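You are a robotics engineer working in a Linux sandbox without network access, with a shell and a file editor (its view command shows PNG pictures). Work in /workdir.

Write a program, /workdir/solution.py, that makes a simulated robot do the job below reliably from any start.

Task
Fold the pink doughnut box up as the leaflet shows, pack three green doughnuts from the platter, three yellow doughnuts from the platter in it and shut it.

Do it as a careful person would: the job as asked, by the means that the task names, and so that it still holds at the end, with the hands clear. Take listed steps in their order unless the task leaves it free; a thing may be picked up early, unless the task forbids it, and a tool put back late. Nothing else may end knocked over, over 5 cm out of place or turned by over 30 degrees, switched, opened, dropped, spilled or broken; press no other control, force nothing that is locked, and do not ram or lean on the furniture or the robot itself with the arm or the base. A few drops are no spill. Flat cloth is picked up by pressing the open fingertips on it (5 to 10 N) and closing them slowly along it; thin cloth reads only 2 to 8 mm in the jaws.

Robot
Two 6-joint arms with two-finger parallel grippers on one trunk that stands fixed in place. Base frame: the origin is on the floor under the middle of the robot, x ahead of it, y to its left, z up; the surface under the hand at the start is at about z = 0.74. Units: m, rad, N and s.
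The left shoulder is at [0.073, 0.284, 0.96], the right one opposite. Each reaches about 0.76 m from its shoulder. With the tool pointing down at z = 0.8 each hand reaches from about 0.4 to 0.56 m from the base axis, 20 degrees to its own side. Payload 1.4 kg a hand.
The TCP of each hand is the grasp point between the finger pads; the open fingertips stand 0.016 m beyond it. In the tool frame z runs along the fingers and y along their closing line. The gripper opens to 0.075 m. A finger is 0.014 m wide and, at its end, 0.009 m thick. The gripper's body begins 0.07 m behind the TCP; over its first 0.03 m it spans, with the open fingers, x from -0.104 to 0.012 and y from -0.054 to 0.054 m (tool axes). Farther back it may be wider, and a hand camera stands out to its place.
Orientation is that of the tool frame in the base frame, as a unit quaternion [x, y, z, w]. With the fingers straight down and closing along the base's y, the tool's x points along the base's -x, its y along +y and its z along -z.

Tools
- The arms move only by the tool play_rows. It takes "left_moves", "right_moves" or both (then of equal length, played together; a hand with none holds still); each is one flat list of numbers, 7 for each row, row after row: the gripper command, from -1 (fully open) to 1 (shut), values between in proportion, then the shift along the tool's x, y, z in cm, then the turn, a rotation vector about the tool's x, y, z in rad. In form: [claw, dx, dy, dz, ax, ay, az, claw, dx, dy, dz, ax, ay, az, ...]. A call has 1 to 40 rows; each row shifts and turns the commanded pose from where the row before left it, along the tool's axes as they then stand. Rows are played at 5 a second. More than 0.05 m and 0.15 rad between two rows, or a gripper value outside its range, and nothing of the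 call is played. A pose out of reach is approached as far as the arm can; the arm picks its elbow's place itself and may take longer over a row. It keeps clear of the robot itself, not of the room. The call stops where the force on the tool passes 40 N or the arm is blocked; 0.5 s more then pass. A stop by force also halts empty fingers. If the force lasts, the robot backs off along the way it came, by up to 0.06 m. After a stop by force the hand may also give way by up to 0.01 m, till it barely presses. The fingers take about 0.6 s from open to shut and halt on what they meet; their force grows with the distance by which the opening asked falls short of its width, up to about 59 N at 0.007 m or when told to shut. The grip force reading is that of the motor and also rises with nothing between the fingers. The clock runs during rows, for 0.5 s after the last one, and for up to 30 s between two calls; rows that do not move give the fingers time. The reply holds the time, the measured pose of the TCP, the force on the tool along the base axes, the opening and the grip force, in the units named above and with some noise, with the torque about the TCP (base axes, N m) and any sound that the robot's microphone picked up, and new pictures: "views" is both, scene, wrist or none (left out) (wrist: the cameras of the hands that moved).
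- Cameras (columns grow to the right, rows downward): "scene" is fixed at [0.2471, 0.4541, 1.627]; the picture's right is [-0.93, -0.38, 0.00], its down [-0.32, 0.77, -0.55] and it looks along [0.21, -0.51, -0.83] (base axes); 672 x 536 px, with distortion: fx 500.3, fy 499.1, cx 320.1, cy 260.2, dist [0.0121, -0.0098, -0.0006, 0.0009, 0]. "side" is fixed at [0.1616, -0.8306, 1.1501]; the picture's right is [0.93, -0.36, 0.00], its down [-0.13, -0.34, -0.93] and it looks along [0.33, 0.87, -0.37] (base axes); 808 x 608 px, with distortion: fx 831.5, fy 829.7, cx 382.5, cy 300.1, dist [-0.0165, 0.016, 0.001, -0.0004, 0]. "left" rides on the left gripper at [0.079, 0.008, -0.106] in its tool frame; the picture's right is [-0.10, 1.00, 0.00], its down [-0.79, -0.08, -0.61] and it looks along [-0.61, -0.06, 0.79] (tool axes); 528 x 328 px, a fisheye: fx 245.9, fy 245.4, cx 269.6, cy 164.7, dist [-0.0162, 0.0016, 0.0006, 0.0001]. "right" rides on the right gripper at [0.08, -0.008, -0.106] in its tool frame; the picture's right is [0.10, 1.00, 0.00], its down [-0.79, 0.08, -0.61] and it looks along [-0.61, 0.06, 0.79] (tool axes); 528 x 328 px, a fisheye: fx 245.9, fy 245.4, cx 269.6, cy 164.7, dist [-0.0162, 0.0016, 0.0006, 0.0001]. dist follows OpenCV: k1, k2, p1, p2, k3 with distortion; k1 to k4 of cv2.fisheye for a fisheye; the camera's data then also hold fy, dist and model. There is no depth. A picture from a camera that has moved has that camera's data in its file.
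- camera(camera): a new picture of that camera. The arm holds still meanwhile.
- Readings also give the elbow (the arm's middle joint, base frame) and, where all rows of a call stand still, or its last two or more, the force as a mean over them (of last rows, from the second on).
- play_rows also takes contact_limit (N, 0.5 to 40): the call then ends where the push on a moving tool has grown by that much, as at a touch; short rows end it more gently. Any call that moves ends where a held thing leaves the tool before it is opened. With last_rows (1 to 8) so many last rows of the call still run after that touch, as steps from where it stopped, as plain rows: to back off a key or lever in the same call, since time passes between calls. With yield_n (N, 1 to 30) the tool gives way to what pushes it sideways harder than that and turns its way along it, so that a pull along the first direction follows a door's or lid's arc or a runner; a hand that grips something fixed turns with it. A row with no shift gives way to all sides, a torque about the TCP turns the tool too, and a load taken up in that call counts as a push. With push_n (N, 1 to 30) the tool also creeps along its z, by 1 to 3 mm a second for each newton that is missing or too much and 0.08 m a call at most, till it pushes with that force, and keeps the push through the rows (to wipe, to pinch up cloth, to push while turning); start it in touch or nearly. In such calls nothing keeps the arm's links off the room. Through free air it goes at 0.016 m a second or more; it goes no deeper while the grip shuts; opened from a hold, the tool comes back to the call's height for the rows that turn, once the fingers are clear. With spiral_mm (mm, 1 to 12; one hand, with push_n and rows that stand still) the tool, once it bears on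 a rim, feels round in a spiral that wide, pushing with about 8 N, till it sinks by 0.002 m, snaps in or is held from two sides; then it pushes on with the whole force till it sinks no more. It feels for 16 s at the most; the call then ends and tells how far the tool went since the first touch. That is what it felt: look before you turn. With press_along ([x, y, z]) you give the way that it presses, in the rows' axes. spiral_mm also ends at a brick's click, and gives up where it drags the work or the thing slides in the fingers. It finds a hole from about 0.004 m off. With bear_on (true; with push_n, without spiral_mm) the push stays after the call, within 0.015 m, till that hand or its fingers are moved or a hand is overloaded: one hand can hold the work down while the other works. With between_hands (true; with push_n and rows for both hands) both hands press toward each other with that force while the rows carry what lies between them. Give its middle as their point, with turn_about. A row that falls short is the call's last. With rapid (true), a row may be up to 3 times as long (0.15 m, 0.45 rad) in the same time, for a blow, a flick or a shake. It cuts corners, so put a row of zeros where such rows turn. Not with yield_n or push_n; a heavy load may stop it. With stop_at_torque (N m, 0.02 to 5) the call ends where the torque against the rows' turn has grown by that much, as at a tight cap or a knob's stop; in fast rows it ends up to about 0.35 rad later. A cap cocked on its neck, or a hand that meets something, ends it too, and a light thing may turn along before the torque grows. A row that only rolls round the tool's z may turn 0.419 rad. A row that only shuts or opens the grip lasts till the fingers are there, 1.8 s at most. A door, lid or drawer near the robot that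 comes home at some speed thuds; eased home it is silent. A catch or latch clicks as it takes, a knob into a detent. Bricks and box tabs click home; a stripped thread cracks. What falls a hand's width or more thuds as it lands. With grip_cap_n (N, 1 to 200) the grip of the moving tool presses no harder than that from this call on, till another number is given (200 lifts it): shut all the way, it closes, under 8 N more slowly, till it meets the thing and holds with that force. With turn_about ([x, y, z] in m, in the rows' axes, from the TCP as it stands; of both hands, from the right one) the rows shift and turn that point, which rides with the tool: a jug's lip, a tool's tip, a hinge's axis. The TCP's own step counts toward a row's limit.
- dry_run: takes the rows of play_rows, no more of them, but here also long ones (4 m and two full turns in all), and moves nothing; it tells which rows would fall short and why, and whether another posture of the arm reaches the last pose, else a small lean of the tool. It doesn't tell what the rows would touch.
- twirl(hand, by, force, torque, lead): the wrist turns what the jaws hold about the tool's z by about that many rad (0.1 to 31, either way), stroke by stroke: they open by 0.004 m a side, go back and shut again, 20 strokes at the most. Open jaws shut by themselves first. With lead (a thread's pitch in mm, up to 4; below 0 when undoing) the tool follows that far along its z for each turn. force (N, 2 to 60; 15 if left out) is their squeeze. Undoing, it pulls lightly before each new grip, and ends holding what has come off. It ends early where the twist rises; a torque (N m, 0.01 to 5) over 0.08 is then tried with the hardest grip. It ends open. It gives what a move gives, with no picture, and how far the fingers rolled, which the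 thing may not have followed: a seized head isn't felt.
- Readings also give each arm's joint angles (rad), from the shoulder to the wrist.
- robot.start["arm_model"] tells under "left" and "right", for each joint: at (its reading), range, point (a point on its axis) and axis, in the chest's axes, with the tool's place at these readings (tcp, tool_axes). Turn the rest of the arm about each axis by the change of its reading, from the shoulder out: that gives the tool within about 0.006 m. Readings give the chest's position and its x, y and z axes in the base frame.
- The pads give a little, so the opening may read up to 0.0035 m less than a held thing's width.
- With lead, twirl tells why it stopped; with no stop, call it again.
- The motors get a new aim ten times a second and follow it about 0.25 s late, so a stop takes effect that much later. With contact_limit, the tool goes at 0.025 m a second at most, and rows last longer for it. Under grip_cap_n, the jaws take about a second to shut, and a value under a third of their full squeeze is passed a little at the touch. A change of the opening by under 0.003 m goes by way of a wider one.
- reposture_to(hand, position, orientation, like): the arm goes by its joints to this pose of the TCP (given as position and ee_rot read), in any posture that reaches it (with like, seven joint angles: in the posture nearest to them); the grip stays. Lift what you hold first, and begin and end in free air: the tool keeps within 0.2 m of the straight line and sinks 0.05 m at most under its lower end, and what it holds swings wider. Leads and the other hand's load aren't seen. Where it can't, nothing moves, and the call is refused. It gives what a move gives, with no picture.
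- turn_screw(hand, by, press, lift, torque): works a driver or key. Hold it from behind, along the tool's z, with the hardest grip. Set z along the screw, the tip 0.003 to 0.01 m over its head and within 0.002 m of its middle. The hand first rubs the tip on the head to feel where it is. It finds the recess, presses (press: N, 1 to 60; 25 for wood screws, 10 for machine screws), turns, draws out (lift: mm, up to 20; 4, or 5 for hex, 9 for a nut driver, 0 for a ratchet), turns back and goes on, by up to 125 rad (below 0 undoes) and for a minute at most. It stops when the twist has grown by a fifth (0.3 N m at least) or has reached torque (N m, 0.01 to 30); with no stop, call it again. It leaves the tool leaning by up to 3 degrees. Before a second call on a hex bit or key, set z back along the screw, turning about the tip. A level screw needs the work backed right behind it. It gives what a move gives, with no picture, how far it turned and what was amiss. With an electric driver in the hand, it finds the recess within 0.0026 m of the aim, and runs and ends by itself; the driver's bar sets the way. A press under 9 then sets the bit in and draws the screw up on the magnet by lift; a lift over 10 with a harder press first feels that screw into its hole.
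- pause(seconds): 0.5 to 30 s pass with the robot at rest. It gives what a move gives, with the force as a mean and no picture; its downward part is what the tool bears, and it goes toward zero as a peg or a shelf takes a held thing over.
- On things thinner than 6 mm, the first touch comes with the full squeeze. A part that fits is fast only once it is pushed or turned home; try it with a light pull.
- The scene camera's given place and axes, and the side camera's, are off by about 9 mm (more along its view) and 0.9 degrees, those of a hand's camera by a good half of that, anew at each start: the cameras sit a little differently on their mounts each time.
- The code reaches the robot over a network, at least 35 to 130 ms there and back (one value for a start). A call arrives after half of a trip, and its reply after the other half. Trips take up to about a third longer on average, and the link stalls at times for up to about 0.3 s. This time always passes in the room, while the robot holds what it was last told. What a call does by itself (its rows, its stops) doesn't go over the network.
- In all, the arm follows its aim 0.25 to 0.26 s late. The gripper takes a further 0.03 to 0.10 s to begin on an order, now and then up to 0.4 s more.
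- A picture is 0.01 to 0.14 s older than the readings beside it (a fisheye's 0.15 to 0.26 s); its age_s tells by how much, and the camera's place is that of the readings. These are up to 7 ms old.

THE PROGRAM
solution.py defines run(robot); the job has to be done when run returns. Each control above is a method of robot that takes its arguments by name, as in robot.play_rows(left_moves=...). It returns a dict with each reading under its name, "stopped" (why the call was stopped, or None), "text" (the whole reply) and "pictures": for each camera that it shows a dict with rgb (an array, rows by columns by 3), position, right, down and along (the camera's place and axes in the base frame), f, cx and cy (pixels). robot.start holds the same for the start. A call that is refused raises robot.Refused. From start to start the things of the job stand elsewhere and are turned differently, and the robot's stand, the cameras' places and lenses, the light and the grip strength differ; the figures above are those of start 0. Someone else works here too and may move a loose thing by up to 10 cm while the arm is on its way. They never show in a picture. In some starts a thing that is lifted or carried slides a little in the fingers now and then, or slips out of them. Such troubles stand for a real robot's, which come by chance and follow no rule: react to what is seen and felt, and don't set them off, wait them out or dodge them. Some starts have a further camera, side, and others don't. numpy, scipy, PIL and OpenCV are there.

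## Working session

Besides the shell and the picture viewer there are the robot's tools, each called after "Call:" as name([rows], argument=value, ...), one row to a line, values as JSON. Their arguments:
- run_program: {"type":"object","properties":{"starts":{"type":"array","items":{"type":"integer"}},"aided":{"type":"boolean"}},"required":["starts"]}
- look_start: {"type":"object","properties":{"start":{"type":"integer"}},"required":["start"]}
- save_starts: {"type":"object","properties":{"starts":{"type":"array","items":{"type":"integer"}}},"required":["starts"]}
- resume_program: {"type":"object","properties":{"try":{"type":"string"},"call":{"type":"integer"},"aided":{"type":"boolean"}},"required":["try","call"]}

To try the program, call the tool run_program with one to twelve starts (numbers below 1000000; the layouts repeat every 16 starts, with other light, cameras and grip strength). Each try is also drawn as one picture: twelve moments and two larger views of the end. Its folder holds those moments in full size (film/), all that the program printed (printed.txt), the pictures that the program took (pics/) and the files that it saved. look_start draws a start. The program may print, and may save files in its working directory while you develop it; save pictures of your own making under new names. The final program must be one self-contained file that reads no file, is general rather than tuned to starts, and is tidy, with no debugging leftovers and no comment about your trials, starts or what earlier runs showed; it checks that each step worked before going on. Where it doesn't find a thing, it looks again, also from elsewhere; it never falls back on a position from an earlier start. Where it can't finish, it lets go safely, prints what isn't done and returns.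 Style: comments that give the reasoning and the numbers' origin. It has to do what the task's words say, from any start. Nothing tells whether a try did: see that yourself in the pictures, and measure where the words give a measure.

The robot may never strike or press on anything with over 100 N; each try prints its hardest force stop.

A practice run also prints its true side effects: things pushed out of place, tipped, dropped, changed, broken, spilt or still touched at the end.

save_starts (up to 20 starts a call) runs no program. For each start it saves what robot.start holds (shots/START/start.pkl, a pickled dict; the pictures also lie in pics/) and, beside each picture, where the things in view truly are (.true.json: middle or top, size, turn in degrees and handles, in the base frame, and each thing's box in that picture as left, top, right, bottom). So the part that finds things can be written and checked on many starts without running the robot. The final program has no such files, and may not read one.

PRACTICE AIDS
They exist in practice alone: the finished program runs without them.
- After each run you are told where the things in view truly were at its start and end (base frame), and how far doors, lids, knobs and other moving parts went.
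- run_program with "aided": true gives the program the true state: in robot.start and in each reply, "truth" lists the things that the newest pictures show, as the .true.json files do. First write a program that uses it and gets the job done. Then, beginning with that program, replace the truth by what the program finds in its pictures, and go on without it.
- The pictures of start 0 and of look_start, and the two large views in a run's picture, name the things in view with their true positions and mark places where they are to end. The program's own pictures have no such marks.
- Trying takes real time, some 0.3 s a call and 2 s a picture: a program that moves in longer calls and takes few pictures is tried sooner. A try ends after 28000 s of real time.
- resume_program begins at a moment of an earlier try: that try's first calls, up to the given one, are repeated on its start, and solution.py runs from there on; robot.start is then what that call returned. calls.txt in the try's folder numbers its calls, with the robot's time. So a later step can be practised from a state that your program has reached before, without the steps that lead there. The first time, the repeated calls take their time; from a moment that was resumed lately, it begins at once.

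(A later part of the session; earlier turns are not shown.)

```bash
cd /workdir; cat src/f_rig.py; cat dev/mont.py; ls runs/102_start1022/pics | grep png | tr '\n' ' '
```

```text
# ----------------------------------------------------------------------------- the robot as a whole

class Rig:
    """Both arms with their cameras, and what is known of the box, the doughnuts and the table."""

    def __init__(self, robot):
        self.robot, self.reply = robot, robot.start
        self.left, self.right = Arm("left", robot.start), Arm("right", robot.start)
        self.box = self.room = None
        self.locked = set()  # creases that other panels hold fast
        self.doughnuts, self.failed_grips, self.clicks = [], [], 0
        self.halted_at = None  # the row in which the last stop came, if the moving hand itself had met nothing

    # ---- moving

    def take(self, reply):
        self.reply = reply
        self.left.read(reply)
        self.right.read(reply)
        self.clicks += sum(line.count("click") for line in reply["text"].splitlines() if line.startswith("heard"))

    def send(self, rows, rest=0, picture=False, **options):
        """Play rows (per arm), then stand still for `rest` rows. True if all of them were played."""
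        # The arm swings out for a second, and a hand camera's picture is a quarter of a second old.
        count = max(len(r) for r in rows.values()) + max(rest, 5 * picture)
        for arm, own in rows.items():
            own += [[1 - 2 * arm.asked / OPEN] + [0] * 6] * (count - len(own))
        for first in range(0, count, 40):
            moves = {arm.hand + "_moves": [float(x) for row in own[first:first + 40] for x in row] for arm, own in rows.items()}
            self.take(self.robot.play_rows(**moves, views="wrist" if picture and first + 40 >= count else "none", **options))
            text, stopped = self.reply["text"], self.reply["stopped"]
            if stopped or "as far as the arm can" in text:
                # A stop resets the commands of both arms, so one that was holding the box down has to press anew.
                halted = (self.left, self.right) if stopped else tuple(rows)
                pressing = {arm: (arm.aim, arm.wrench) for arm in halted if arm not in rows and arm.wrench.any()}
                for arm in halted:
                    arm.restart()
                    arm.adrift = True
                for arm, push in pressing.items():
                    self.send({arm: arm.row(*push)})
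                row = re.search(r"row (\d+) \((\w+) hand\)", text)
                harmless = row and ("left the tool" in text or getattr(self, row.group(2)) in pressing)
                self.halted_at = first + int(row.group(1)) if harmless else None
                return False
        return True

    def resync(self, arm):
        """Rows are relative, and a stop leaves the command known only roughly: in free air, name it outright.
        There the arm ends within a centimetre of its aim, so a wider miss also means that the command has shifted."""
        if arm.adrift or gap(arm.pose(), arm.pose(arm.aim)) > 0.016:
            T = arm.chain(arm.command)[0]
            try:
                self.take(self.robot.reposture_to(hand=arm.hand, position=T[:3, 3].tolist(), like=np.insert(arm.q, 2, 0).tolist(),
                                                  orientation=Rotation.from_matrix(T[:3, :3]).as_quat().tolist()))
            except self.robot.Refused:
                return
            arm.aim, arm.lead, arm.adrift = arm.q.copy(), np.zeros(6), False

    def move(self, arm, steps, pace=0.012, **options):
        return self.send({arm: arm.rows_along(steps, pace)}, **options)

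    def squeeze(self, arm, steps, pace=0.012, **options):
        """Like move, for card that is meant to give way between the jaws. The robot takes that for a slip,
        and the jolt may startle the hand that holds the box down: go on after either stop."""
        for _ in range(6):
            parts = [arm.rows_along([step], pace) for step in steps]
            if self.send({arm: sum(parts, [])}, **options):
                return True
            if not self.halted_at:
                break
            steps = steps[min(np.searchsorted(np.cumsum([len(part) for part in parts]), self.halted_at), len(steps) - 1):]
        return False

    def goto(self, arm, step, **options):
        """Through free air to the step's pose, over whatever of the box is in the way."""
        self.resync(arm)
        arm.asked = step.width
        A, B = arm.pose(arm.aim), step.T
        way = [arm.solve(B)[0]]
        if self.box is not None and gap(A, pose((*B[:2, 3], A[2, 3]), B[:3, :3])) > 0.045:
            edges = self.box.edge_points()
            passed = np.linalg.norm(edges[:, None, :2] - np.linspace(A[:2, 3], B[:2, 3], 12), axis=-1).min(1) < 0.11
            top = max(self.box.z + 0.11, edges[passed, 2].max(initial=0) + 0.05)
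            way = [arm.solve(pose((*T[:2, 3], top), T[:3, :3]), q)[0] for T, q in ((A, arm.aim), (B, way[0])) if T[2, 3] < top - 0.01] + way
        return self.send({arm: [row for q in way for row in arm.rows_to(q)]}, **options)

    def park(self, arm):
        """Out of the other arm's way, and clear of the box and the platter."""
        spot = (0.27, 0.47, 0.97) if arm is self.left else (0.27, -0.34, 0.94)
        if np.linalg.norm(arm.tips() - spot) > 0.04:
            self.goto(arm, Step(placed(spot, hand_down(0)), OPEN))

    def approach(self, arm, step):
        """Go to a stroke's first step and look from there."""
        before = self.box
        if not self.goto(arm, step, picture=True):
            raise Again
        stayed = self.look(arm)
        if gap(before.T, self.box.T) > 0.025 or not (stayed or self.goto(arm, step)):
            raise Again

    def withdraw(self, arm, steps, finished=True, **options):
        """Play a stroke's way out; from its nearest step, if the stroke was not finished."""
        first = 0 if finished else int(np.argmin([gap(arm.pose(), step.T) for step in steps]))
        if not self.move(arm, steps[first:], pace=0.02, picture=True, **options):
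            self.let_go(arm)

    def let_go(self, arm):
        """Loosen the jaws, draw the fingers back and lift them."""
        T = arm.pose()
        back = T @ pose((0, 0, -0.03))
        self.move(arm, [Step(T, min(OPEN, arm.width + 0.015))], rest=3, grip_cap_n=200)
        self.move(arm, [Step(back), Step(pose(0.06 * UP) @ back)])

    # ---- looking

    def view(self, arm):
        """A hand camera's picture, with the camera where calibration puts it."""
        if arm.hand not in (self.reply.get("pictures") or {}):
            self.reply = dict(self.reply, **self.robot.camera(camera=arm.hand))
        view = View(self.reply["pictures"][arm.hand])
        view.T, view.arm, view.q, view.width = arm.camera(arm.q), arm, arm.q.copy(), arm.width
        return view

    def lookout(self, arm, spot, turn=0.0, height=0.14):
        """A step that puts the hand over the spot, or as near to that as the arm reaches with ease.
        The camera then sees clear of the fingers from 0.08 m before the spot to as far beyond it, and widely to both sides."""
        base = arm.points[0, :2]
        heading = np.degrees(np.arctan2(*(spot[:2] - base)[::-1]))
        p = base + unit(spot[:2] - base) * np.clip(np.linalg.norm(spot[:2] - base), 0.27, 0.48)
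        width = arm.asked if arm.holds_doughnut() else OPEN
        return Step(placed((*p, max(spot[2], self.box.z) + height), hand_down(heading + turn)), width)

    def look(self, arm, ranges=(), drift=0.015, instead=None):
        """Find the box anew, and measure the creases in `ranges` (name: bounds of its angle); `instead` holds angles
        that it may have sprung to. True if that worked from where the hand is, False if it had to look from elsewhere."""
        ranges = dict(ranges)
        loose = {name: 8 if "ear" in name else 4 for name, a in self.box.angle.items() if abs(a) > 3 and name not in self.locked}
        panel = next(iter(ranges), "bottom")
        spot = apply(self.box.frames()[panel], PANELS[panel].outline.mean(0))
        for other in (None, (0, 0.12), (70, 0.14), (-70, 0.14), (0, 0.21)):
            if other:
                self.goto(arm, self.lookout(arm, spot, *other), picture=True)
            view = self.view(arm)
            box, share, doubt = follow(view, self.box, loose, ranges, drift)
            if instead:
                sprung = follow(view, self.box.copy(angles=instead), {**loose, **dict.fromkeys(instead, 12)}, ranges, drift)
                box, share, doubt = max((box, share, doubt), sprung, key=lambda found: found[1])
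            # Close up, a few edges may fit in a wrong place too: a big jump needs a good fit, or a view from farther off.
            sure = share > (0.5 if other or gap(box.T, self.box.T) < 0.025 else 0.75)
            if sure and all(doubt[name] < 5 for name in ranges):
                self.shift_box(box)
                return not other
        raise Failed("the box could not be made out")

    def shift_box(self, box):
        """What lies in the box has gone along with it."""
        for doughnut in packed(self):
            doughnut.place = apply(self.box.motion(box.place), doughnut.place)
        self.box = box

    def see_doughnuts(self, view):
        """Bring the list of doughnuts up to date: one that should show in this picture but doesn't has gone."""
        found, eye = find_doughnuts(view, self.box.z + MIDDLE), view.T[:3, 3]
        turns = np.arange(0, 360, 30)
        for known in self.doughnuts:
            ring = known.place + 0.02 * np.c_[cos(turns), sin(turns), 0 * turns] + 0.008 * UP
            shows = (view.sample(view.light, view.project(ring)) > view.dark).all()
            shows &= (first_hit(self.box.frames(), eye, unit(ring - eye)) > np.linalg.norm(ring - eye, axis=1)).all()
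            shows &= np.linalg.norm((known.place - eye)[:2]) < eye[2] - known.place[2]
            if not shows and all(np.linalg.norm(d.place - known.place) > 0.04 for d in found):
                found.append(known)
        self.doughnuts = found

    # ---- calibration

    def calibrate(self):
        """Find the blank and use it as a target: its outline tells where a hand camera truly is.
        Returns the pictures taken, or None if they disagree, as when the blank was moved meanwhile."""
        left, right = self.left, self.right
        self.box, self.sightings = None, []
        self.send({left: left.rows_to(left.solve(placed((0.27, 0.3, 0.94), hand_down(0)))[0]),
                   right: right.rows_to(right.solve(placed((0.27, -0.34, 0.94), hand_down(0)))[0])})
        for y in (0.2, 0.35, 0.05):
            self.goto(left, Step(placed((0.27, y, 0.95), hand_down(0)), OPEN), picture=True)
            view = self.view(left)
            place, match = search_box(view, Box((0.4, 0.2, 0)), np.radians(np.arange(-180, 180, 4)))
            if match > 0.4:
                self.box = Box(place)
                if self.sight(view):
                    break
        else:
            return None
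        # Heading of the camera, distance and height of the fingertips from the spot looked at, lean and its heading.
        for arm, plan in ((left, ((60, 0.10, 0.15, 20, 120), (100, 0.12, 0.10, 0, 0), (10, 0.05, 0.08, 30, 0),
                                  (-50, 0.10, 0.14, 25, -120), (-85, 0.14, 0.10, 0, 0), (-20, -0.03, 0.12, 10, 30))),
                          (right, ((70, 0.27, 0.17, 5, 40), (110, 0.20, 0.10, 30, 130), (50, 0.20, 0.12, 30, 10),
                                   (90, 0.16, 0.08, 10, 50)))):
            for heading, distance, height, lean, towards in plan:
                spot = apply(self.box.T, (0, 0.06 if arm is left else 0, height))
                p = spot - distance * np.array([cos(heading), sin(heading), 0])
                offset = p[:2] - arm.points[0, :2]
                p[:2] = arm.points[0, :2] + unit(offset) * np.clip(np.linalg.norm(offset), 0.24, 0.46)
                p[0] = np.clip(p[0], 0.27, self.box.place[0] + 0.06)
                self.goto(arm, Step(placed(p, hand_down(heading, lean, towards)), OPEN), picture=True)
                self.sight(self.view(arm))
            self.park(arm)
        views = [sighting[0] for sighting, misfit in zip(self.sightings, self.misfits) if misfit < 3]
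        if sum(v.arm is left for v in views) < 5 or sum(v.arm is right for v in views) < 3:
            return None
        for view in views:
            view.T = view.arm.camera(view.q)
        return views

    def sight(self, view):
        """Add a picture of the flat blank to the calibration and fit that anew."""
        T, doubt, share = locate_camera(view, self.box)
        if share < 0.6:
            trial = self.box.copy(search_box(view, self.box, self.box.place[2] + np.radians(np.arange(-48, 49, 4)))[0])
            T, doubt, share = locate_camera(view, trial)
            T = self.box.T @ inv(trial.T) @ T
        if share < 0.6:
            return False
        arm = view.arm
        tips = np.array([(0.0059, side * (view.width / 2 + 0.0016), 0.0149) for side in (-1, 1)])  # their visible ends
        seen = view.fingertips(view.project(tips, arm.mount))
        # The arm model itself is good to about a millimetre and 0.2 degrees.
        weight = np.linalg.cholesky(np.linalg.inv(doubt + np.diag([0.0007] * 3 + [0.003] * 3) ** 2)).T
        self.sightings.append((view, inv(self.box.T) @ T, weight, arm.weight(view.q), tips, seen))
        arms = (self.left, self.right)

        def misfit(x):
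            fitted = {a: TYPICAL + SPREAD * x[4 + 18 * k:22 + 18 * k] for k, a in enumerate(arms)}
            blank, out = on_table(*x[:3], TABLE + 0.003 * x[3]), [x[3:]]
            for v, measured, w, load, ends, pixels in self.sightings:
                f = fitted[v.arm]
                mount = v.arm.mount @ nudge(f[12:])
                off = inv(blank @ measured) @ v.arm.chain(v.q + f[:6] + f[6:12] * load)[0] @ mount
                out += [w @ np.r_[off[:3, 3], rotvec(off[:3, :3])], np.nan_to_num(v.project(ends, mount) - pixels).ravel() / 0.7]
            return np.concatenate(out)

        x = np.r_[self.box.place, (self.box.z - TABLE) / 0.003, np.concatenate([(a.fitted - TYPICAL) / SPREAD for a in arms])]
        for softness in (100, 10, 3, 2):
            r, J = jacobian(misfit, x)
            w = 1 / (1 + (r / softness) ** 2)
            x = x - np.linalg.solve(J.T @ (J * w[:, None]), J.T @ (w * r))
        self.box.place, self.box.z = x[:3], TABLE + 0.003 * x[3]
        for k, a in enumerate(arms):
            a.fitted = TYPICAL + SPREAD * x[4 + 18 * k:22 + 18 * k]
        self.misfits = np.sqrt((misfit(x)[37:].reshape(-1, 10)[:, :6] ** 2).mean(1))
        return True


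import sys,cv2,numpy as np
def mont(files,out,cols,scale=1.0,labels=None):
    ims=[]
    for i,f in enumerate(files):
        im=cv2.imread(f) if isinstance(f,str) else f
        if im is None: im=np.zeros((100,100,3),np.uint8)
        if scale!=1: im=cv2.resize(im,None,fx=scale,fy=scale,interpolation=cv2.INTER_AREA if scale<1 else cv2.INTER_CUBIC)
        im=im.copy()
        if labels: cv2.putText(im,str(labels[i]),(4,16),0,0.5,(0,255,255),1)
        ims.append(im)
    h=max(i.shape[0] for i in ims);w=max(i.shape[1] for i in ims)
    rows=(len(ims)+cols-1)//cols
    M=np.zeros((rows*h,cols*w,3),np.uint8)
    for k,im in enumerate(ims):
        M[k//cols*h:k//cols*h+im.shape[0],k%cols*w:k%cols*w+im.shape[1]]=im
    cv2.imwrite(out,M)
if __name__=='__main__':
    mont(sys.argv[4:],sys.argv[1],int(sys.argv[2]),float(sys.argv[3]),[f.split('/')[-1][:-4] for f in sys.argv[4:]])
000_left.png 000_right.png 000_scene.png 000_side.png 002_left.png 003_left.png 005_left.png 009_left.png 010_left.png 012_left.png 013_left.png 015_left.png 017_left.png 018_left.png 021_right.png 023_right.png 025_right.png 027_right.png 031_right.png 032_right.png 035_left.png 037_left.png 047_left.png 048_left.png 050_left.png 051_left.png 053_left.png 061_left.png 062_left.png 064_left.png 072_left.png 073_left.png 075_left.png 082_left.png 084_left.png 085_left.png 086_left.png 093_left.png 094_left.png 098_left.png 099_left.png 100_left.png 106_left.png 108_left.png 109_left.png 115_left.png 116_left.png 120_left.png 121_left.png 122_left.png 124_left.png 130_left.png 131_left.png 135_left.png 136_left.png 139_left.png 140_left.png 143_right.png 144_right.png 170_left.png 171_left.png 173_left.png 174_left.png 176_left.png 178_left.png 179_left.png 181_left.png 182_left.png 183_left.png 
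```

```bash
cd /workdir; P=runs/102_start1022/pics; python3 dev/mont.py /tmp/m.png 3 0.9 $P/130_left.png $P/131_left.png $P/135_left.png $P/136_left.png $P/139_left.png $P/140_left.png $P/143_right.png $P/144_right.png $P/170_left.png $P/171_left.png $P/178_left.png $P/183_left.png; python3 dev/mont.py /tmp/m2.png 2 0.9 runs/102_start1022/film/10_551s.png runs/102_start1022/film/11_682s.png; sed -n 88,100p runs/102_start1022/calls.txt
```

```text
88 418.6 s play_rows
89 424.0 s play_rows
90 427.1 s play_rows
91 430.4 s play_rows
92 439.2 s play_rows
93 441.9 s play_rows
94 447.0 s play_rows
95 455.3 s play_rows
96 459.8 s play_rows
97 466.7 s play_rows
98 473.0 s play_rows
99 478.9 s play_rows
100 483.5 s play_rows
```

View /tmp/m.png

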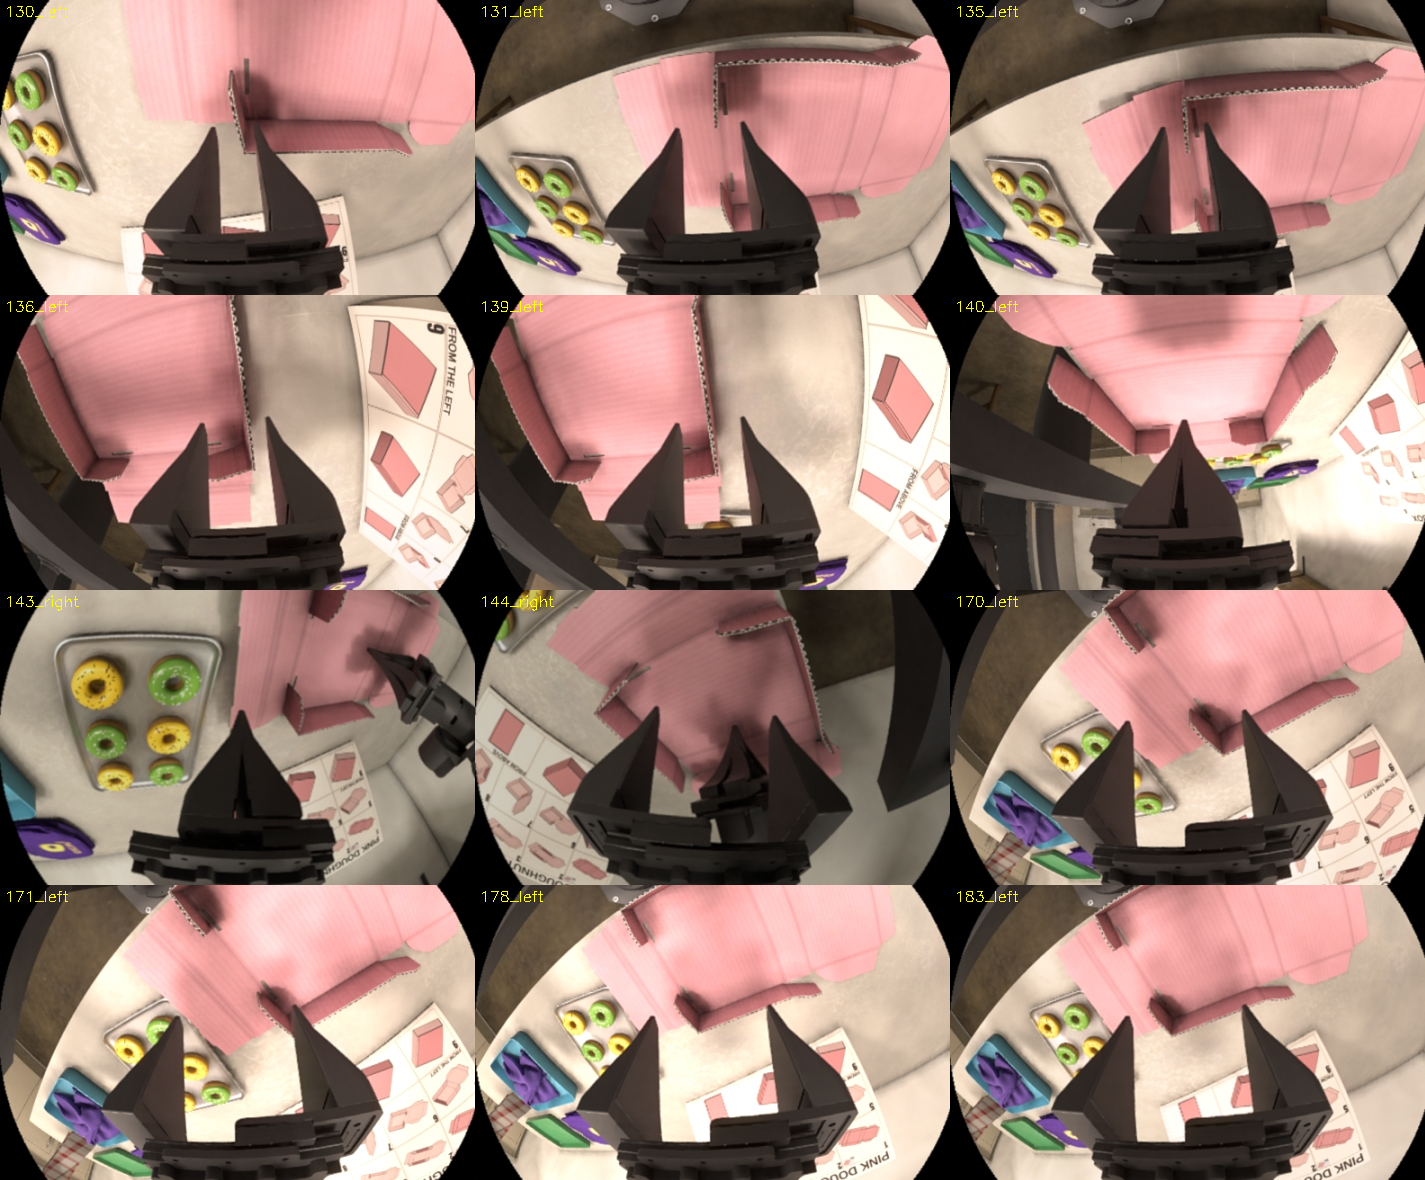

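View /tmp/m2.png

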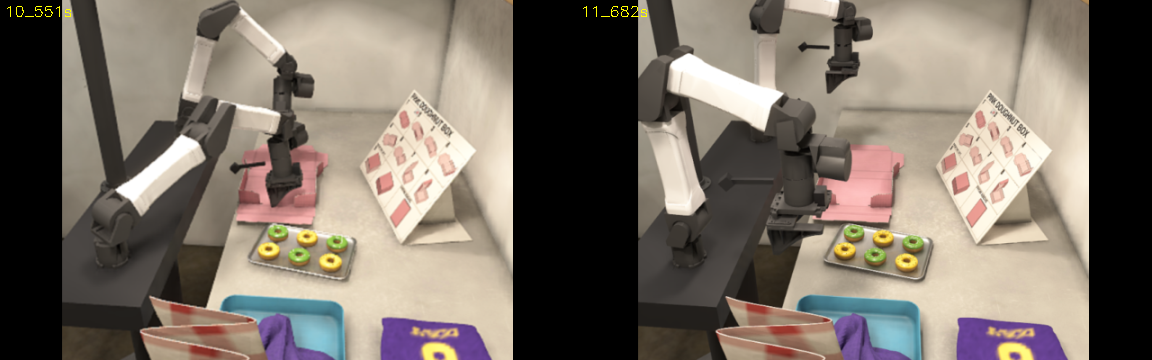

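```bash
cd /workdir; cat src/c_view.py
```

```text
# ----------------------------------------------------------------------------- pictures

class View:
    """One picture with its lens and the camera's pose T (columns: right, down, along, place)."""

    def __init__(self, picture):
        self.rgb = np.asarray(picture["rgb"])
        self.T = pose(picture["position"], np.array([picture[k] for k in ("right", "down", "along")]).T)
        self.focal = np.array([picture["f"], picture.get("fy", picture["f"])])
        self.centre = np.array([picture["cx"], picture["cy"]])
        self.dist = np.array(picture.get("dist", [0] * 5), float)
        self.fisheye = picture.get("model") == "fisheye"
        smooth = cv2.GaussianBlur(self.rgb.astype(np.float32), (0, 0), 0.7)
        self.light = smooth.mean(2)
        # Red against green tells the card from the grey table whatever the brightness.
        self.pink = (smooth[..., 0] - smooth[..., 1]) / (smooth[..., 0] + smooth[..., 1] + 30)
        self.smooth = smooth
        self.dark = 0.33 * np.percentile(self.light, 80)  # fingers, arms and floor are darker than this
        # Icing and dough lack blue. They hide the box as the fingers do, so for its sake they count as dark.
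        blue = smooth[..., 2] / (smooth[..., 1] + 1)
        self.bare = self.light * (blue > 0.72 * np.median(blue[self.light > self.dark]))
        # +1 where the picture shows pink card, -1 where it shows none, 0 where there is no telling.
        lit = self.bare > self.dark
        self.card = np.float32(lit * np.where(self.pink > np.percentile(self.pink[lit], 25) + 0.07, 1, -1))
        # Patches of card, numbered from 1. The leaflet's drawings, under 90 pixels across, are none,
        # and a cut edge with its shadow, some 10 pixels wide, doesn't part one.
        _, labels, stats, _ = cv2.connectedComponentsWithStats(cv2.erode(np.uint8(self.card > 0), np.ones((3, 3), np.uint8)))
        solid = np.uint8((labels > 0) & (stats[:, 2:4].max(1) > 90)[labels])
        self.patches = solid * cv2.connectedComponents(cv2.dilate(solid, np.ones((13, 13), np.uint8)))[1]

    def project(self, P, T=None):
        T = self.T if T is None else T
        x, y, z = np.moveaxis((P - T[:3, 3]) @ T[:3, :3], -1, 0)
        k = self.dist
        if self.fisheye:
            r = np.hypot(x, y) + 1e-12
            t = np.arctan2(r, z)
            scale = t * np.polyval([*k[3::-1], 1], t * t) / r
            u, v = x * scale, y * scale
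        else:
            a, b = x / np.maximum(z, 1e-3), y / np.maximum(z, 1e-3)
            r2 = np.minimum(a * a + b * b, 1.5)
            scale = 1 + r2 * (k[0] + r2 * (k[1] + r2 * k[4]))
            u = a * scale + 2 * k[2] * a * b + k[3] * (r2 + 2 * a * a)
            v = b * scale + k[2] * (r2 + 2 * b * b) + 2 * k[3] * a * b
        return np.stack([u, v], -1) * self.focal + self.centre

    def rays(self, uv, T=None):
        T = self.T if T is None else T
        p = (np.asarray(uv, float) - self.centre) / self.focal
        r = np.linalg.norm(p, axis=-1, keepdims=True) + 1e-12
        if self.fisheye:
            t = r
            for _ in range(3):
                t = r / np.polyval([*self.dist[3::-1], 1], t * t)
            d = np.concatenate([p / r * np.sin(t), np.cos(t)], -1)
        else:
            d = np.concatenate([p / (1 + r * r * (self.dist[0] + r * r * self.dist[1])), np.ones_like(r)], -1)
        return unit(d) @ T[:3, :3].T

    @staticmethod
    def sample(image, uv, outside=0.0):
        return map_coordinates(image, [uv[..., 1], uv[..., 0]], order=1, cval=outside)

    def fingertips(self, expected):
        """Pixel of each dark finger's end near where it is expected, or NaN where the ground is too dark."""
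        found = np.full((2, 2), np.nan)
        grey = self.rgb.astype(np.float32).mean(2)
        for i, (u, v) in enumerate(expected.astype(int) - 18):
            patch = cv2.resize(grey[v:v + 48, u:u + 36], None, fx=4, fy=4, interpolation=cv2.INTER_CUBIC)
            dark, bright = np.percentile(patch, [3, 60])
            if bright - dark < 35:
                continue
            _, labels, stats, _ = cv2.connectedComponentsWithStats((patch < (dark + bright) / 2).astype(np.uint8))
            rows, cols = np.nonzero(labels == 1 + stats[1:, cv2.CC_STAT_AREA].argmax())
            if rows.min() > 2:
                found[i] = u + (cols[rows < rows.min() + 4].mean() + 0.5) / 4 - 0.5, v + rows.min() / 4 - 0.5
        return found


def mismatch(view, box):
    """Card that hangs together with the box but shows outside its silhouette, and bare ground inside it, as a share of it.
    Edges alone may fit a wrong model: a flat flap's end passes for a wall's top if the box has slid by that much."""
    shape, frames = np.zeros(view.card.shape, np.uint8), box.frames()
    for name, p in PANELS.items():
        rim = np.linspace(p.outline, np.roll(p.outline, -1, 0), 8, endpoint=False, axis=1).reshape(-1, 3)
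        cv2.fillPoly(shape, [np.round(view.project(apply(frames[name], rim))).astype(np.int32)], 1)
    own = np.bincount(view.patches[shape > 0], minlength=view.patches.max() + 1) > 200
    outside = view.patches[cv2.dilate(shape, np.ones((11, 11), np.uint8)) == 0]
    area = max(np.count_nonzero(shape * view.card), 1)
    # Gleams on the fingers and the other arm may cover a tenth of the box.
    bare = np.count_nonzero(view.card[cv2.erode(shape, np.ones((11, 11), np.uint8)) > 0] < 0)
    return own[outside[outside > 0]].sum() / area + max(0, bare / area - 0.1)


def search_box(view, box, yaws):
    """Place of the box as it is folded, by sliding its silhouette over the picture as thrown on the table,
    and how well that matches (0..1)."""
    cell, half = 0.005, 100
    xs, ys = np.arange(-0.3, 1.15, cell), np.arange(-0.65, 1.1, cell)
    ground = np.stack([*np.meshgrid(xs, ys, indexing="ij"), np.full((len(xs), len(ys)), box.z)], -1)
    seen = view.sample(view.card, view.project(ground)).astype(np.float32)
    eye, trial, best = view.T[:3, 3], box.copy(), (-1.0, None)
    for yaw in yaws:
        trial.place[2] = yaw
        shape, frames = np.zeros((2 * half + 1,) * 2, np.uint8), trial.frames()
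        for name, p in PANELS.items():
            rays = apply(frames[name], p.outline) - eye
            thrown = eye + rays * (eye[2] - box.z) / np.maximum(-rays[:, 2:], 0.02)
            cv2.fillPoly(shape, [np.round((thrown[:, :2] - box.place[:2])[:, ::-1] / cell + half).astype(int)], 1)
        rim = cv2.dilate(shape, np.ones((9, 9), np.uint8)) - shape
        # Bare table round it counts for less than card within it, or a box that is only partly in view would be drawn into it.
        score = cv2.matchTemplate(seen, np.float32(0.8 * shape / shape.sum() - 0.2 * rim / rim.sum()), cv2.TM_CCORR)
        i, j = np.unravel_index(score.argmax(), score.shape)
        if score[i, j] > best[0]:
            best = (float(score[i, j]), np.array([xs[i + half], ys[j + half], yaw]))
    return best[1], best[0]


class Outline:
    """The stretches of the box's edges where a camera should see the pink end, and where it does.
    It ends against the background, and on both sides of a cut edge, which shows the pale inside of the card."""

    def __init__(self, view, T, box, reach):
        frames, eye = box.frames(), T[:3, 3]
        names = np.concatenate([[name] * len(p.points) for name, p in PANELS.items()])
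        local, cut = np.concatenate([p.points for p in PANELS.values()]), np.concatenate(list(CUT.values()))
        world = box.edge_points()
        outward = np.concatenate([p.point_normals @ frames[name][:3, :3].T for name, p in PANELS.items()])
        upward = np.concatenate([np.tile(frames[name][:3, 2], (len(p.points), 1)) for name, p in PANELS.items()])
        face = np.sign(((eye - world) * upward).sum(1))[:, None]  # the one that is turned to the camera
        rim = face * upward * 0.4 * CARD
        near, far = view.project(world + rim, T), view.project(world - rim, T)
        tangent = unit(view.project(world + rim + 0.001 * np.cross(upward, outward), T) - near)
        normal = np.c_[tangent[:, 1], -tangent[:, 0]]
        facing = ((eye - world) * outward).sum(1) > 0
        away = view.project(world + rim + 0.001 * outward - facing[:, None] * rim, T) - near
        normal *= np.sign((away * normal).sum(1))[:, None]
        probe = world - rim + 0.001 * outward - eye
        pale = cut & facing & (((far - near) * normal).sum(1) > 2)
        pale &= first_hit(frames, eye, unit(probe)) > np.linalg.norm(probe, axis=1) - 0.001

        def card(uv):
            return np.isfinite(first_hit(frames, eye, view.rays(uv, T)))

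        # The foot of a panel seen edge-on would be mistaken for its top.
        distinct = cut | (np.linalg.norm(near[:, None] - near[pale], axis=-1).min(1, initial=99) > reach + 7)
        keep = np.r_[distinct & card(near - 4 * normal) & (pale | ~card(near + 4 * normal)), pale & card(far + 4 * normal)]
        uv, normal, tangent = np.r_[near, far], np.r_[normal, -normal], np.r_[tangent, tangent]
        keep &= (uv > 4).all(1) & (uv < np.array(view.rgb.shape[1::-1]) - 5).all(1)
        uv, normal, tangent = uv[keep], normal[keep], tangent[keep]
        local, names = np.r_[local + face * UP * 0.4 * CARD, local - face * UP * 0.4 * CARD][keep], np.r_[names, names][keep]

        steps = np.arange(-reach - 3, reach + 3.01, 0.5)
        lines = uv[:, None] + normal[:, None] * steps[None, :, None] + np.multiply.outer([-2, 0, 2], tangent)[:, :, None]
        pink, light = view.sample(view.pink, lines, np.nan).mean(0), view.sample(view.bare, lines).mean(0)
        drop = np.nan_to_num(pink[:, :-6] - pink[:, 6:])
        drop[np.minimum(light[:, :-6], light[:, 6:]) < view.dark] = 0
        k, i = np.clip(drop.argmax(1), 1, drop.shape[1] - 2), np.arange(len(uv))
        a, b, c = drop[i, k - 1], drop[i, k], drop[i, k + 1]
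        offset = steps[k + 3] + 0.5 * np.clip(0.5 * (a - c) / np.minimum(a - 2 * b + c, -1e-6), -1, 1)
        found = (b > 0.035) & (light[i, np.minimum(k + 9, len(steps) - 1)] > view.dark)
        self.expected = int((light[:, len(steps) // 2 - 6:len(steps) // 2 + 7].min(1) > view.dark).sum())
        self.view, self.normal = view, normal[found]
        self.uv = (uv + normal * offset[:, None])[found]
        self.local, self.names = local[found], names[found]
        self.groups = {name: self.names == name for name in set(self.names)}

    def misfit(self, T, frames):
        """Pixels by which each stretch of the model lies off the edge found."""
        world = np.empty_like(self.local)
        for name, members in self.groups.items():
            world[members] = apply(frames[name], self.local[members])
        return ((self.view.project(world, T) - self.uv) * self.normal).sum(1)


def locate_camera(view, box):
    """Camera pose that lays the box's outline on the picture, its covariance, and the share of the outline met."""
    T, frames = view.T, box.frames()
    for reach in (30, 20, 12, 8, 5, 3, 3):
        outline = Outline(view, T, box, reach)
        if len(outline.uv) < 25:
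            return T, None, 0.0
        for _ in range(3):
            r, J = jacobian(lambda x: outline.misfit(T @ nudge(x), frames), np.zeros(6))
            w = 1 / (1 + (r / (0.15 * reach)) ** 2)
            normal = J.T @ (J * w[:, None])
            T = T @ nudge(-np.linalg.solve(normal + np.diag([1e4] * 3 + [1e3] * 3) * reach / 3, J.T @ (w * r)))
    # Neighbouring edge points err together, hence a whole pixel of doubt for each.
    return T, np.linalg.inv(normal + 1e-3 * np.eye(6)), (np.abs(r) < 1).sum() / max(outline.expected, 1)


def track(view, box, free, drift, reaches):
    """Fit the box's place (doubt: `drift` metres) and the creases in `free` (name: doubt in degrees) to the picture.
    Returns the new box, the share of its outline that was met (less a fine for mismatch), and the doubt left in each free angle."""
    # A calibrated hand camera is good to about a millimetre and 0.2 degrees.
    spread = np.r_[drift, drift, 5 * drift, [0.001] * 3, [0.003] * 3, list(free.values())]
    x = np.zeros(len(spread))

    def state(x):
        change = x * spread
        trial = box.copy(box.place + change[:3], {name: box.angle[name] + d for name, d in zip(free, change[9:])})
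        return view.T @ nudge(change[3:9]), trial

    def misfit(x):
        T, trial = state(x)
        return outline.misfit(T, trial.frames())

    for reach in reaches:
        outline = Outline(view, *state(x), reach)
        if len(outline.uv) < 20:
            return box, 0.0, dict(free)
        for _ in range(2):
            r, J = jacobian(misfit, x, 1e-3)
            w = 1 / (1 + (r / (0.2 * reach)) ** 2) / (0.4 * reach) ** 2
            normal = J.T @ (J * w[:, None]) + np.eye(len(x))
            x = x - np.linalg.solve(normal, J.T @ (w * r) + x)
    doubt = np.sqrt(np.diag(np.linalg.inv(normal))) * spread
    share = (np.abs(misfit(x)) < 1.2).sum() / max(outline.expected, len(outline.uv), 40)
    return state(x)[1], share - 3 * mismatch(view, state(x)[1]), dict(zip(free, doubt[9:]))


def gauge(view, box, name, low, high):
    """The angle of one crease at which most of the outline is met; of equals, the one nearest to the expected."""
    def score(angle):
        trial = box.copy(angles={name: angle})
        outline = Outline(view, view.T, trial, 4)
        met = (np.abs(outline.misfit(view.T, trial.frames())) < 3).sum()
        return met - 0.4 * outline.expected - 200 * mismatch(view, trial) - 0.02 * abs(angle - box.angle[name])

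    return max(np.arange(low, high + 1, 2.5), key=score)


def follow(view, box, loose, ranges, drift):
    """Like track, for a box that may have been moved far. `ranges` gives the bounds of the angles that are unknown."""
    def fit(trial, reaches):
        # A wide search also meets wrong edges, so it may move the box but not bend it.
        trial = track(view, trial, {}, drift, reaches)[0]
        for name, bounds in ranges.items():
            trial = trial.copy(angles={name: gauge(view, trial, name, *bounds)})
        return track(view, trial, {**loose, **dict.fromkeys(ranges, 8)}, drift, (7, 5, 4, 3))

    found = max(fit(box, (6,)), fit(box, (20, 12, 7)), key=lambda found: found[1])
    if found[1] < 0.7:
        place, _ = search_box(view, box, box.place[2] + np.radians(np.arange(-48, 49, 4)))
        other = fit(box.copy(place), (12, 7))
        if other[1] > found[1] + 0.08:
            found = other
    return found


# ----------------------------------------------------------------------------- doughnuts
# They are 56 mm across and 23 mm high with a 14 mm hole, so their middle lies about 15 mm over the table,
# on the platter as in the box. The icing is seen some 5 mm above that.

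RING, TUBE, MIDDLE = 0.0165, 0.0115, 0.015


class Doughnut:
    def __init__(self, colour, place):
        self.colour, self.place = colour, place

    def clearance(self, P):
        d = P - self.place
        return np.hypot(np.hypot(d[..., 0], d[..., 1]) - RING, d[..., 2]) - TUBE


def find_doughnuts(view, z):
    """The rings of green or yellow icing that a hand camera looks down on, if their middles are at the height z."""
    cell, eye = 0.0015, view.T[:3, 3]
    reach = min(0.36, 1.5 * (eye[2] - z))  # farther out, the rings hide each other
    span = np.arange(-reach, reach, cell)
    ground = np.stack([*np.meshgrid(eye[0] + span, eye[1] + span, indexing="ij"), np.full((len(span),) * 2, z + 0.005)], -1)
    uv = view.project(ground).astype(np.float32)
    rgb = cv2.remap(view.smooth, uv[..., 0], uv[..., 1], cv2.INTER_LINEAR)
    lit = rgb.mean(2) > 0.8 * view.dark
    burnt = rgb[..., 0] > 246  # in a bright picture the red of the yellow icing is cut off
    # Shares of red, green and blue, with the grey of the table as white.
    shares = view.smooth[view.light > view.dark][::7]
    shares = shares / shares.sum(1, keepdims=True)
    rgb = rgb / np.median(shares[np.ptp(shares, axis=1) < np.percentile(np.ptp(shares, axis=1), 20) + 0.03], axis=0)
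    r, g, b = np.moveaxis(rgb / (rgb.sum(2, keepdims=True) + 1e-6), -1, 0)
    radius = cell * np.hypot(*np.mgrid[-26:27, -26:27])
    ring, rim = (radius > 0.009) & (radius < 0.0265), (radius > 0.029) & (radius < 0.036)
    template = np.float32(ring / ring.sum() - 0.8 * rim / rim.sum())
    # A ring on blue or purple is a print on something else.
    disc = np.float32(radius < 0.039)
    printed = cv2.filter2D(np.float32((b > g + 0.1) & (b > r)), -1, disc / disc.sum()) > 0.12
    found = []
    for colour, icing in (("green", (g - r > 0.045) & ~burnt & (g - b > 0.1)),
                          ("yellow", ((g - r < 0.03) & (g - b > 0.14)) | (burnt & (g - b > 0.1)))):
        score = cv2.filter2D(np.float32(icing & lit), -1, template) * ~printed
        while score.max() > 0.62:
            i, j = np.unravel_index(score.argmax(), score.shape)
            near = np.linalg.norm(ground - ground[i, j], axis=-1) < 0.04
            top = np.maximum(score - 0.9 * score[i, j], 0) * near
            found.append(Doughnut(colour, np.r_[np.tensordot(top, ground, 2)[:2] / top.sum(), z]))
            score[near] = 0
    return found
```

```bash
cd /workdir; cat src/b_box.py src/e_room.py; cat dev/lk.py; cat runs/102_start1022/pics/143_right.json; ls exp; cat build.sh; ls runs | tail -40 | tr '\n' ' '
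```

```text
# ----------------------------------------------------------------------------- the box
# Box frame: origin on the table under the middle of the bottom, y towards the lid, x to the far side.
# All sizes were measured on pictures of the flat blank. The card is 3 mm thick and hinges at half of that.

CARD = 0.003


def mirrored(half):
    return half + [(-x, y) for x, y in half[::-1]]


def panel_table():
    """name: (parent, a point of the hinge, direction from the hinge out along the panel, outline)."""
    table = {
        "bottom": (None, (0, 0), (0, 1), mirrored([(0.109, -0.082), (0.109, 0.081)])),
        "front wall": ("bottom", (0, -0.082), (0, -1), mirrored([(0.108, -0.131), (0.108, -0.082)])),
        "wall top": ("front wall", (0, -0.131), (0, -1), mirrored([(0.106, -0.138), (0.107, -0.131)])),
        "inner wall": ("wall top", (0, -0.138), (0, -1), mirrored([(0.1032, -0.1832), (0.106, -0.138)])),
        "back wall": ("bottom", (0, 0.081), (0, 1), mirrored([(0.108, 0.081), (0.108, 0.131)])),
        "lid": ("back wall", (0, 0.131), (0, 1), mirrored([(0.104, 0.131), (0.104, 0.283)])),
        "lid flap": ("lid", (0, 0.283), (0, 1), mirrored([(0.1003, 0.283), (0.0879, 0.3255)])),
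    }
    ear = [(0.110, 0.079), (0.155, 0.079), (0.155, 0.1178), (0.1455, 0.1364), (0.110, 0.1364)]
    wing = [(0.104, 0.133), (0.1161, 0.1404), (0.127, 0.1515), (0.1367, 0.1657), (0.1453, 0.1833),
            (0.1453, 0.2622), (0.104, 0.2787)]
    side = [(0.109, -0.078), (0.1577, -0.078), (0.1577, 0.078), (0.109, 0.078)]
    for name, sx in (("far", 1), ("near", -1)):
        table[name + " side"] = ("bottom", (sx * 0.109, 0), (sx, 0), [(sx * x, y) for x, y in side[::sx]])
        table[name + " wing"] = ("lid", (sx * 0.104, 0.22), (sx, 0), [(sx * x, y) for x, y in wing[::sx]])
        for end, sy in (("front", -1), ("back", 1)):
            table[f"{name} {end} ear"] = (name + " side", (sx * 0.132, sy * 0.079), (0, sy),
                                          [(sx * x, sy * y) for x, y in ear[::sx * sy]])
    return table


class Panel:
    def __init__(self, parent, hinge, out, outline):
        self.parent = parent
        self.hinge = np.array([*hinge, CARD / 2])
        self.out = np.array([*out, 0.0])
        self.axis = np.cross(self.out, UP)  # a positive turn about it raises the panel
        self.outline = np.array([(x, y, CARD / 2) for x, y in outline])  # anticlockwise
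        self.normals = unit(np.cross(np.roll(self.outline, -1, 0) - self.outline, UP))
        self.length = ((self.outline - self.hinge) @ self.out).max()
        # Points for the edge search, every 6 mm, leaving out the corners.
        points, normals = [], []
        for a, b, n in zip(self.outline, np.roll(self.outline, -1, 0), self.normals):
            size = np.linalg.norm(b - a)
            count = int((size - 0.006) / 0.006)
            for k in range(count):
                points.append(a + (b - a) * (0.003 + (k + 0.5) / count * (size - 0.006)) / size)
                normals.append(n)
        self.points, self.point_normals = np.array(points), np.array(normals)

    def beyond(self, P):
        """How far points in the blank's plane lie outside the outline."""
        return (P @ self.normals.T - (self.outline * self.normals).sum(1)).max(-1)


PANELS = {name: Panel(*entry) for name, entry in panel_table().items()}
HINGES = [name for name in PANELS if name != "bottom"]
# Which of each panel's points lie on a cut edge rather than on a crease.
CUT = {name: np.all([other.beyond(p.points) > 0.0012 for key, other in PANELS.items()
                     if key == p.parent or other.parent == name], axis=0) for name, p in PANELS.items()}


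class Box:
    """What is known of the box: its place on the table and each crease's angle (degrees, 0 = flat)."""

    def __init__(self, place, z=TABLE):
        self.place = np.array(place, float)  # x, y, yaw
        self.z = z
        self.angle = dict.fromkeys(HINGES, 0.0)

    def copy(self, place=None, angles=()):
        twin = Box(self.place if place is None else place, self.z)
        twin.angle = {**self.angle, **dict(angles)}
        return twin

    @property
    def yaw(self):
        return np.degrees(self.place[2])

    @property
    def T(self):
        return on_table(*self.place, self.z)

    def frames(self):
        """For each panel the pose that carries its points from the flat blank to the world."""
        frames = {"bottom": self.T}
        for name in HINGES:
            p = PANELS[name]
            frames[name] = frames[p.parent] @ turn_about(p.hinge, p.axis, np.radians(self.angle[name]))
        return frames

    def motion(self, place):
        """What carries the box to that place."""
        return on_table(*place, self.z) @ inv(self.T)

    def edge_points(self):
        frames = self.frames()
        return np.concatenate([apply(frames[name], p.points) for name, p in PANELS.items()])

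    def clearance(self, P):
        """Distance of each point from the card."""
        frames, out = self.frames(), []
        for name, p in PANELS.items():
            local = apply(inv(frames[name]), P)
            out.append(np.hypot(np.maximum(p.beyond(local), 0), local[..., 2] - CARD / 2))
        return np.min(out, axis=0) - CARD / 2


def first_hit(frames, eye, rays):
    """Distance along each ray to the nearest panel, inf if there is none."""
    best = np.full(len(rays), np.inf)
    for name, p in PANELS.items():
        back = inv(frames[name])
        o, d = apply(back, eye), rays @ back[:3, :3].T
        t = (CARD / 2 - o[2]) / np.where(np.abs(d[:, 2]) < 1e-9, 1e-9, d[:, 2])
        hit = (p.beyond(o + t[:, None] * d) < 0.0005) & (t > 0) & (t < best)
        best[hit] = t[hit]
    return best


# ----------------------------------------------------------------------------- the table

# Half the platter's length and width, and the same between the middles of the doughnuts on it, measured on pictures.
RIM, ROWS = np.array([0.122, 0.082]), np.array([0.078, 0.039])


class Room:
    """The free part of the table: from its edge at x = front to the leaflet at x = back, left of the platter."""

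    def __init__(self, views, box):
        cell = 0.004
        xs, ys = np.arange(0.1, 0.85, cell), np.arange(0.08, 0.62, cell)
        ground = np.stack([*np.meshgrid(xs, ys, indexing="ij"), np.full((len(xs), len(ys)), box.z)], -1)
        seen, brink, marked = np.zeros((3, len(xs), len(ys)))
        for view in views:
            clear = np.zeros(view.light.shape, np.uint8)
            cv2.circle(clear, tuple(view.centre.astype(int).tolist()), int(view.focal[0]), 1, -1)
            hand = view.project(hand_points(view.width + 0.01)[4:], view.arm.mount)
            hand = np.r_[hand, hand + (0, len(clear)), hand - (0, 12)]
            cv2.fillConvexPoly(clear, cv2.convexHull(hand.astype(np.int32)), 0)
            uv = view.project(ground)
            valid = view.sample(cv2.erode(clear, np.ones((9, 9), np.uint8)).astype(float), uv) > 0.99
            # Print and rims are sharp; shadows and the table's grain are not.
            contrast = np.abs(view.light / (cv2.GaussianBlur(view.light, (0, 0), 3) + 1) - 1)
            seen += valid
            # At the table's edge the dark floor gives way to the top, at the same x in every picture.
            light = view.sample(view.light, uv)
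            brink[1:-1] += valid[2:] & valid[:-2] & (light[2:] > 1.5 * light[:-2]) & (light[:-2] < 1.5 * view.dark)
            marked += valid * view.sample(cv2.blur(np.float32(contrast > 0.08), (5, 5)), uv)
        bare = box.clearance(ground) > 0.012
        taken = (cv2.blur(marked * bare / np.maximum(seen, 1), (3, 9)) > 0.06) & (xs[:, None] > box.place[0] + 0.1)
        backs = [xs[column].min() for column in taken.T if column.any()]
        votes = brink.sum(1) * (xs < box.place[0] - 0.1)
        # The robot's stand has edges too, but nearer ones.
        self.front = float(xs[votes > 0.6 * votes.max()].max()) if votes.max() > 40 else None
        self.back = float(np.percentile(backs + [xs[-1]] * (len(ys) - len(backs)), 8))
        self.platter = None

    def add_platter(self, doughnuts):
        """The platter lies evenly round its two rows of three."""
        places = np.array([d.place[:2] for d in doughnuts])
        along = np.linalg.svd(places - places.mean(0))[2][0]
        self.platter = on_table(*places.mean(0), np.arctan2(along[1], along[0]))

    def inside_rim(self, P):
        """How far points lie inside the platter's rim; below 0 outside it."""
        return (RIM - np.abs(apply(inv(self.platter), P)[..., :2])).min(-1)

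    def platter_y(self, half=RIM):
        """How far towards the box the platter reaches, or a rectangle of those half sides on it."""
        return self.platter[1, 3] + np.abs(self.platter[1, :2]) @ half
"""overlay of the model on saved look pictures: lk.py file..."""
import sys,pickle,cv2,numpy as np,glob
sys.path.insert(0,'dev')
from mont import mont
exec(''.join(open(f).read() for f in sorted(glob.glob('src/[a-y]_*.py'))))
np.set_printoptions(precision=3,suppress=True,linewidth=170)
def load(f):
    d=pickle.load(open(f,'rb'));rgb=cv2.imdecode(d['pic']['rgb'],1);v=View(dict(d['pic'],rgb=rgb));v.T=d['T']
    b=Box(d['place'],d['z']);b.angle=dict(d['angle']);return d,v,b
def draw(v,b):
    im=cv2.resize(v.rgb[...,::-1].copy(),None,fx=1.5,fy=1.5);o=Outline(v,v.T,b,3)
    for u in v.project(b.edge_points()): cv2.circle(im,tuple(int(x*1.5+.25) for x in u),1,(255,128,0),-1)
    for u in o.uv: cv2.circle(im,tuple(int(x*1.5+.25) for x in u),1,(0,255,0),-1)
    return im
if __name__=='__main__':
    ims=[]
    for f in sys.argv[1:]:
        d,v,b=load(f);n,sh,db=follow(v,b,d['loose'],d['ranges'],d['drift']);print(f,round(sh,2),n.place,d['truth'].get('box'),d['bias'],{k:(round(n.angle[k]),d['truth'].get(k)) for k in {**d['loose'],**d['ranges']}},db.get('lid'))
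        ims.append(draw(v,n))
    mont(ims,'/tmp/m.png',2,1.0,[f[5:] for f in sys.argv[1:]])
{"position": [0.2611, -0.0553, 0.948], "right": [-0.0906, 0.9196, 0.3823], "down": [0.6871, -0.2202, 0.6923], "along": [0.7208, 0.3254, -0.612], "f": 245.9, "cx": 269.6, "cy": 164.7, "fy": 245.4, "dist": [-0.0162, 0.0016, 0.0006, 0.0001], "model": "fisheye", "age_s": 0.234}cal.py
common.py
common8.py
e1.py
e10.py
e2.py
e3.py
e4.py
e5.py
e6.py
e7.py
e8.py
e9.py
old_common.py
r.py
x.py
y.py
z.py
#!/bin/bash
# build.sh exp.py -> solution.py with debug layer ; build.sh -> final
cd /workdir
if [ -n "$1" ]; then cat src/[a-y]_*.py dev/dbg.py $1 > solution.py; else cat src/[a-z]_*.py > solution.py; fi
python3 -m py_compile solution.py
099_start323 099_start325 099_start328 099_start331 100_start324 100_start327 100_start329 100_start330 100_start332 100_start333 100_start334 100_start335 100_start336 100_start337 100_start341 100_start344 101_start345 101_start346 101_start347 101_start348 101_start349 101_start350 101_start351 101_start352 101_start353 101_start354 101_start355 101_start360 102_start1020 102_start1021 102_start1022 102_start1023 102_start1024 102_start1025 102_start1026 102_start1027 102_start1028 102_start1029 102_start1030 102_start1032 
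```

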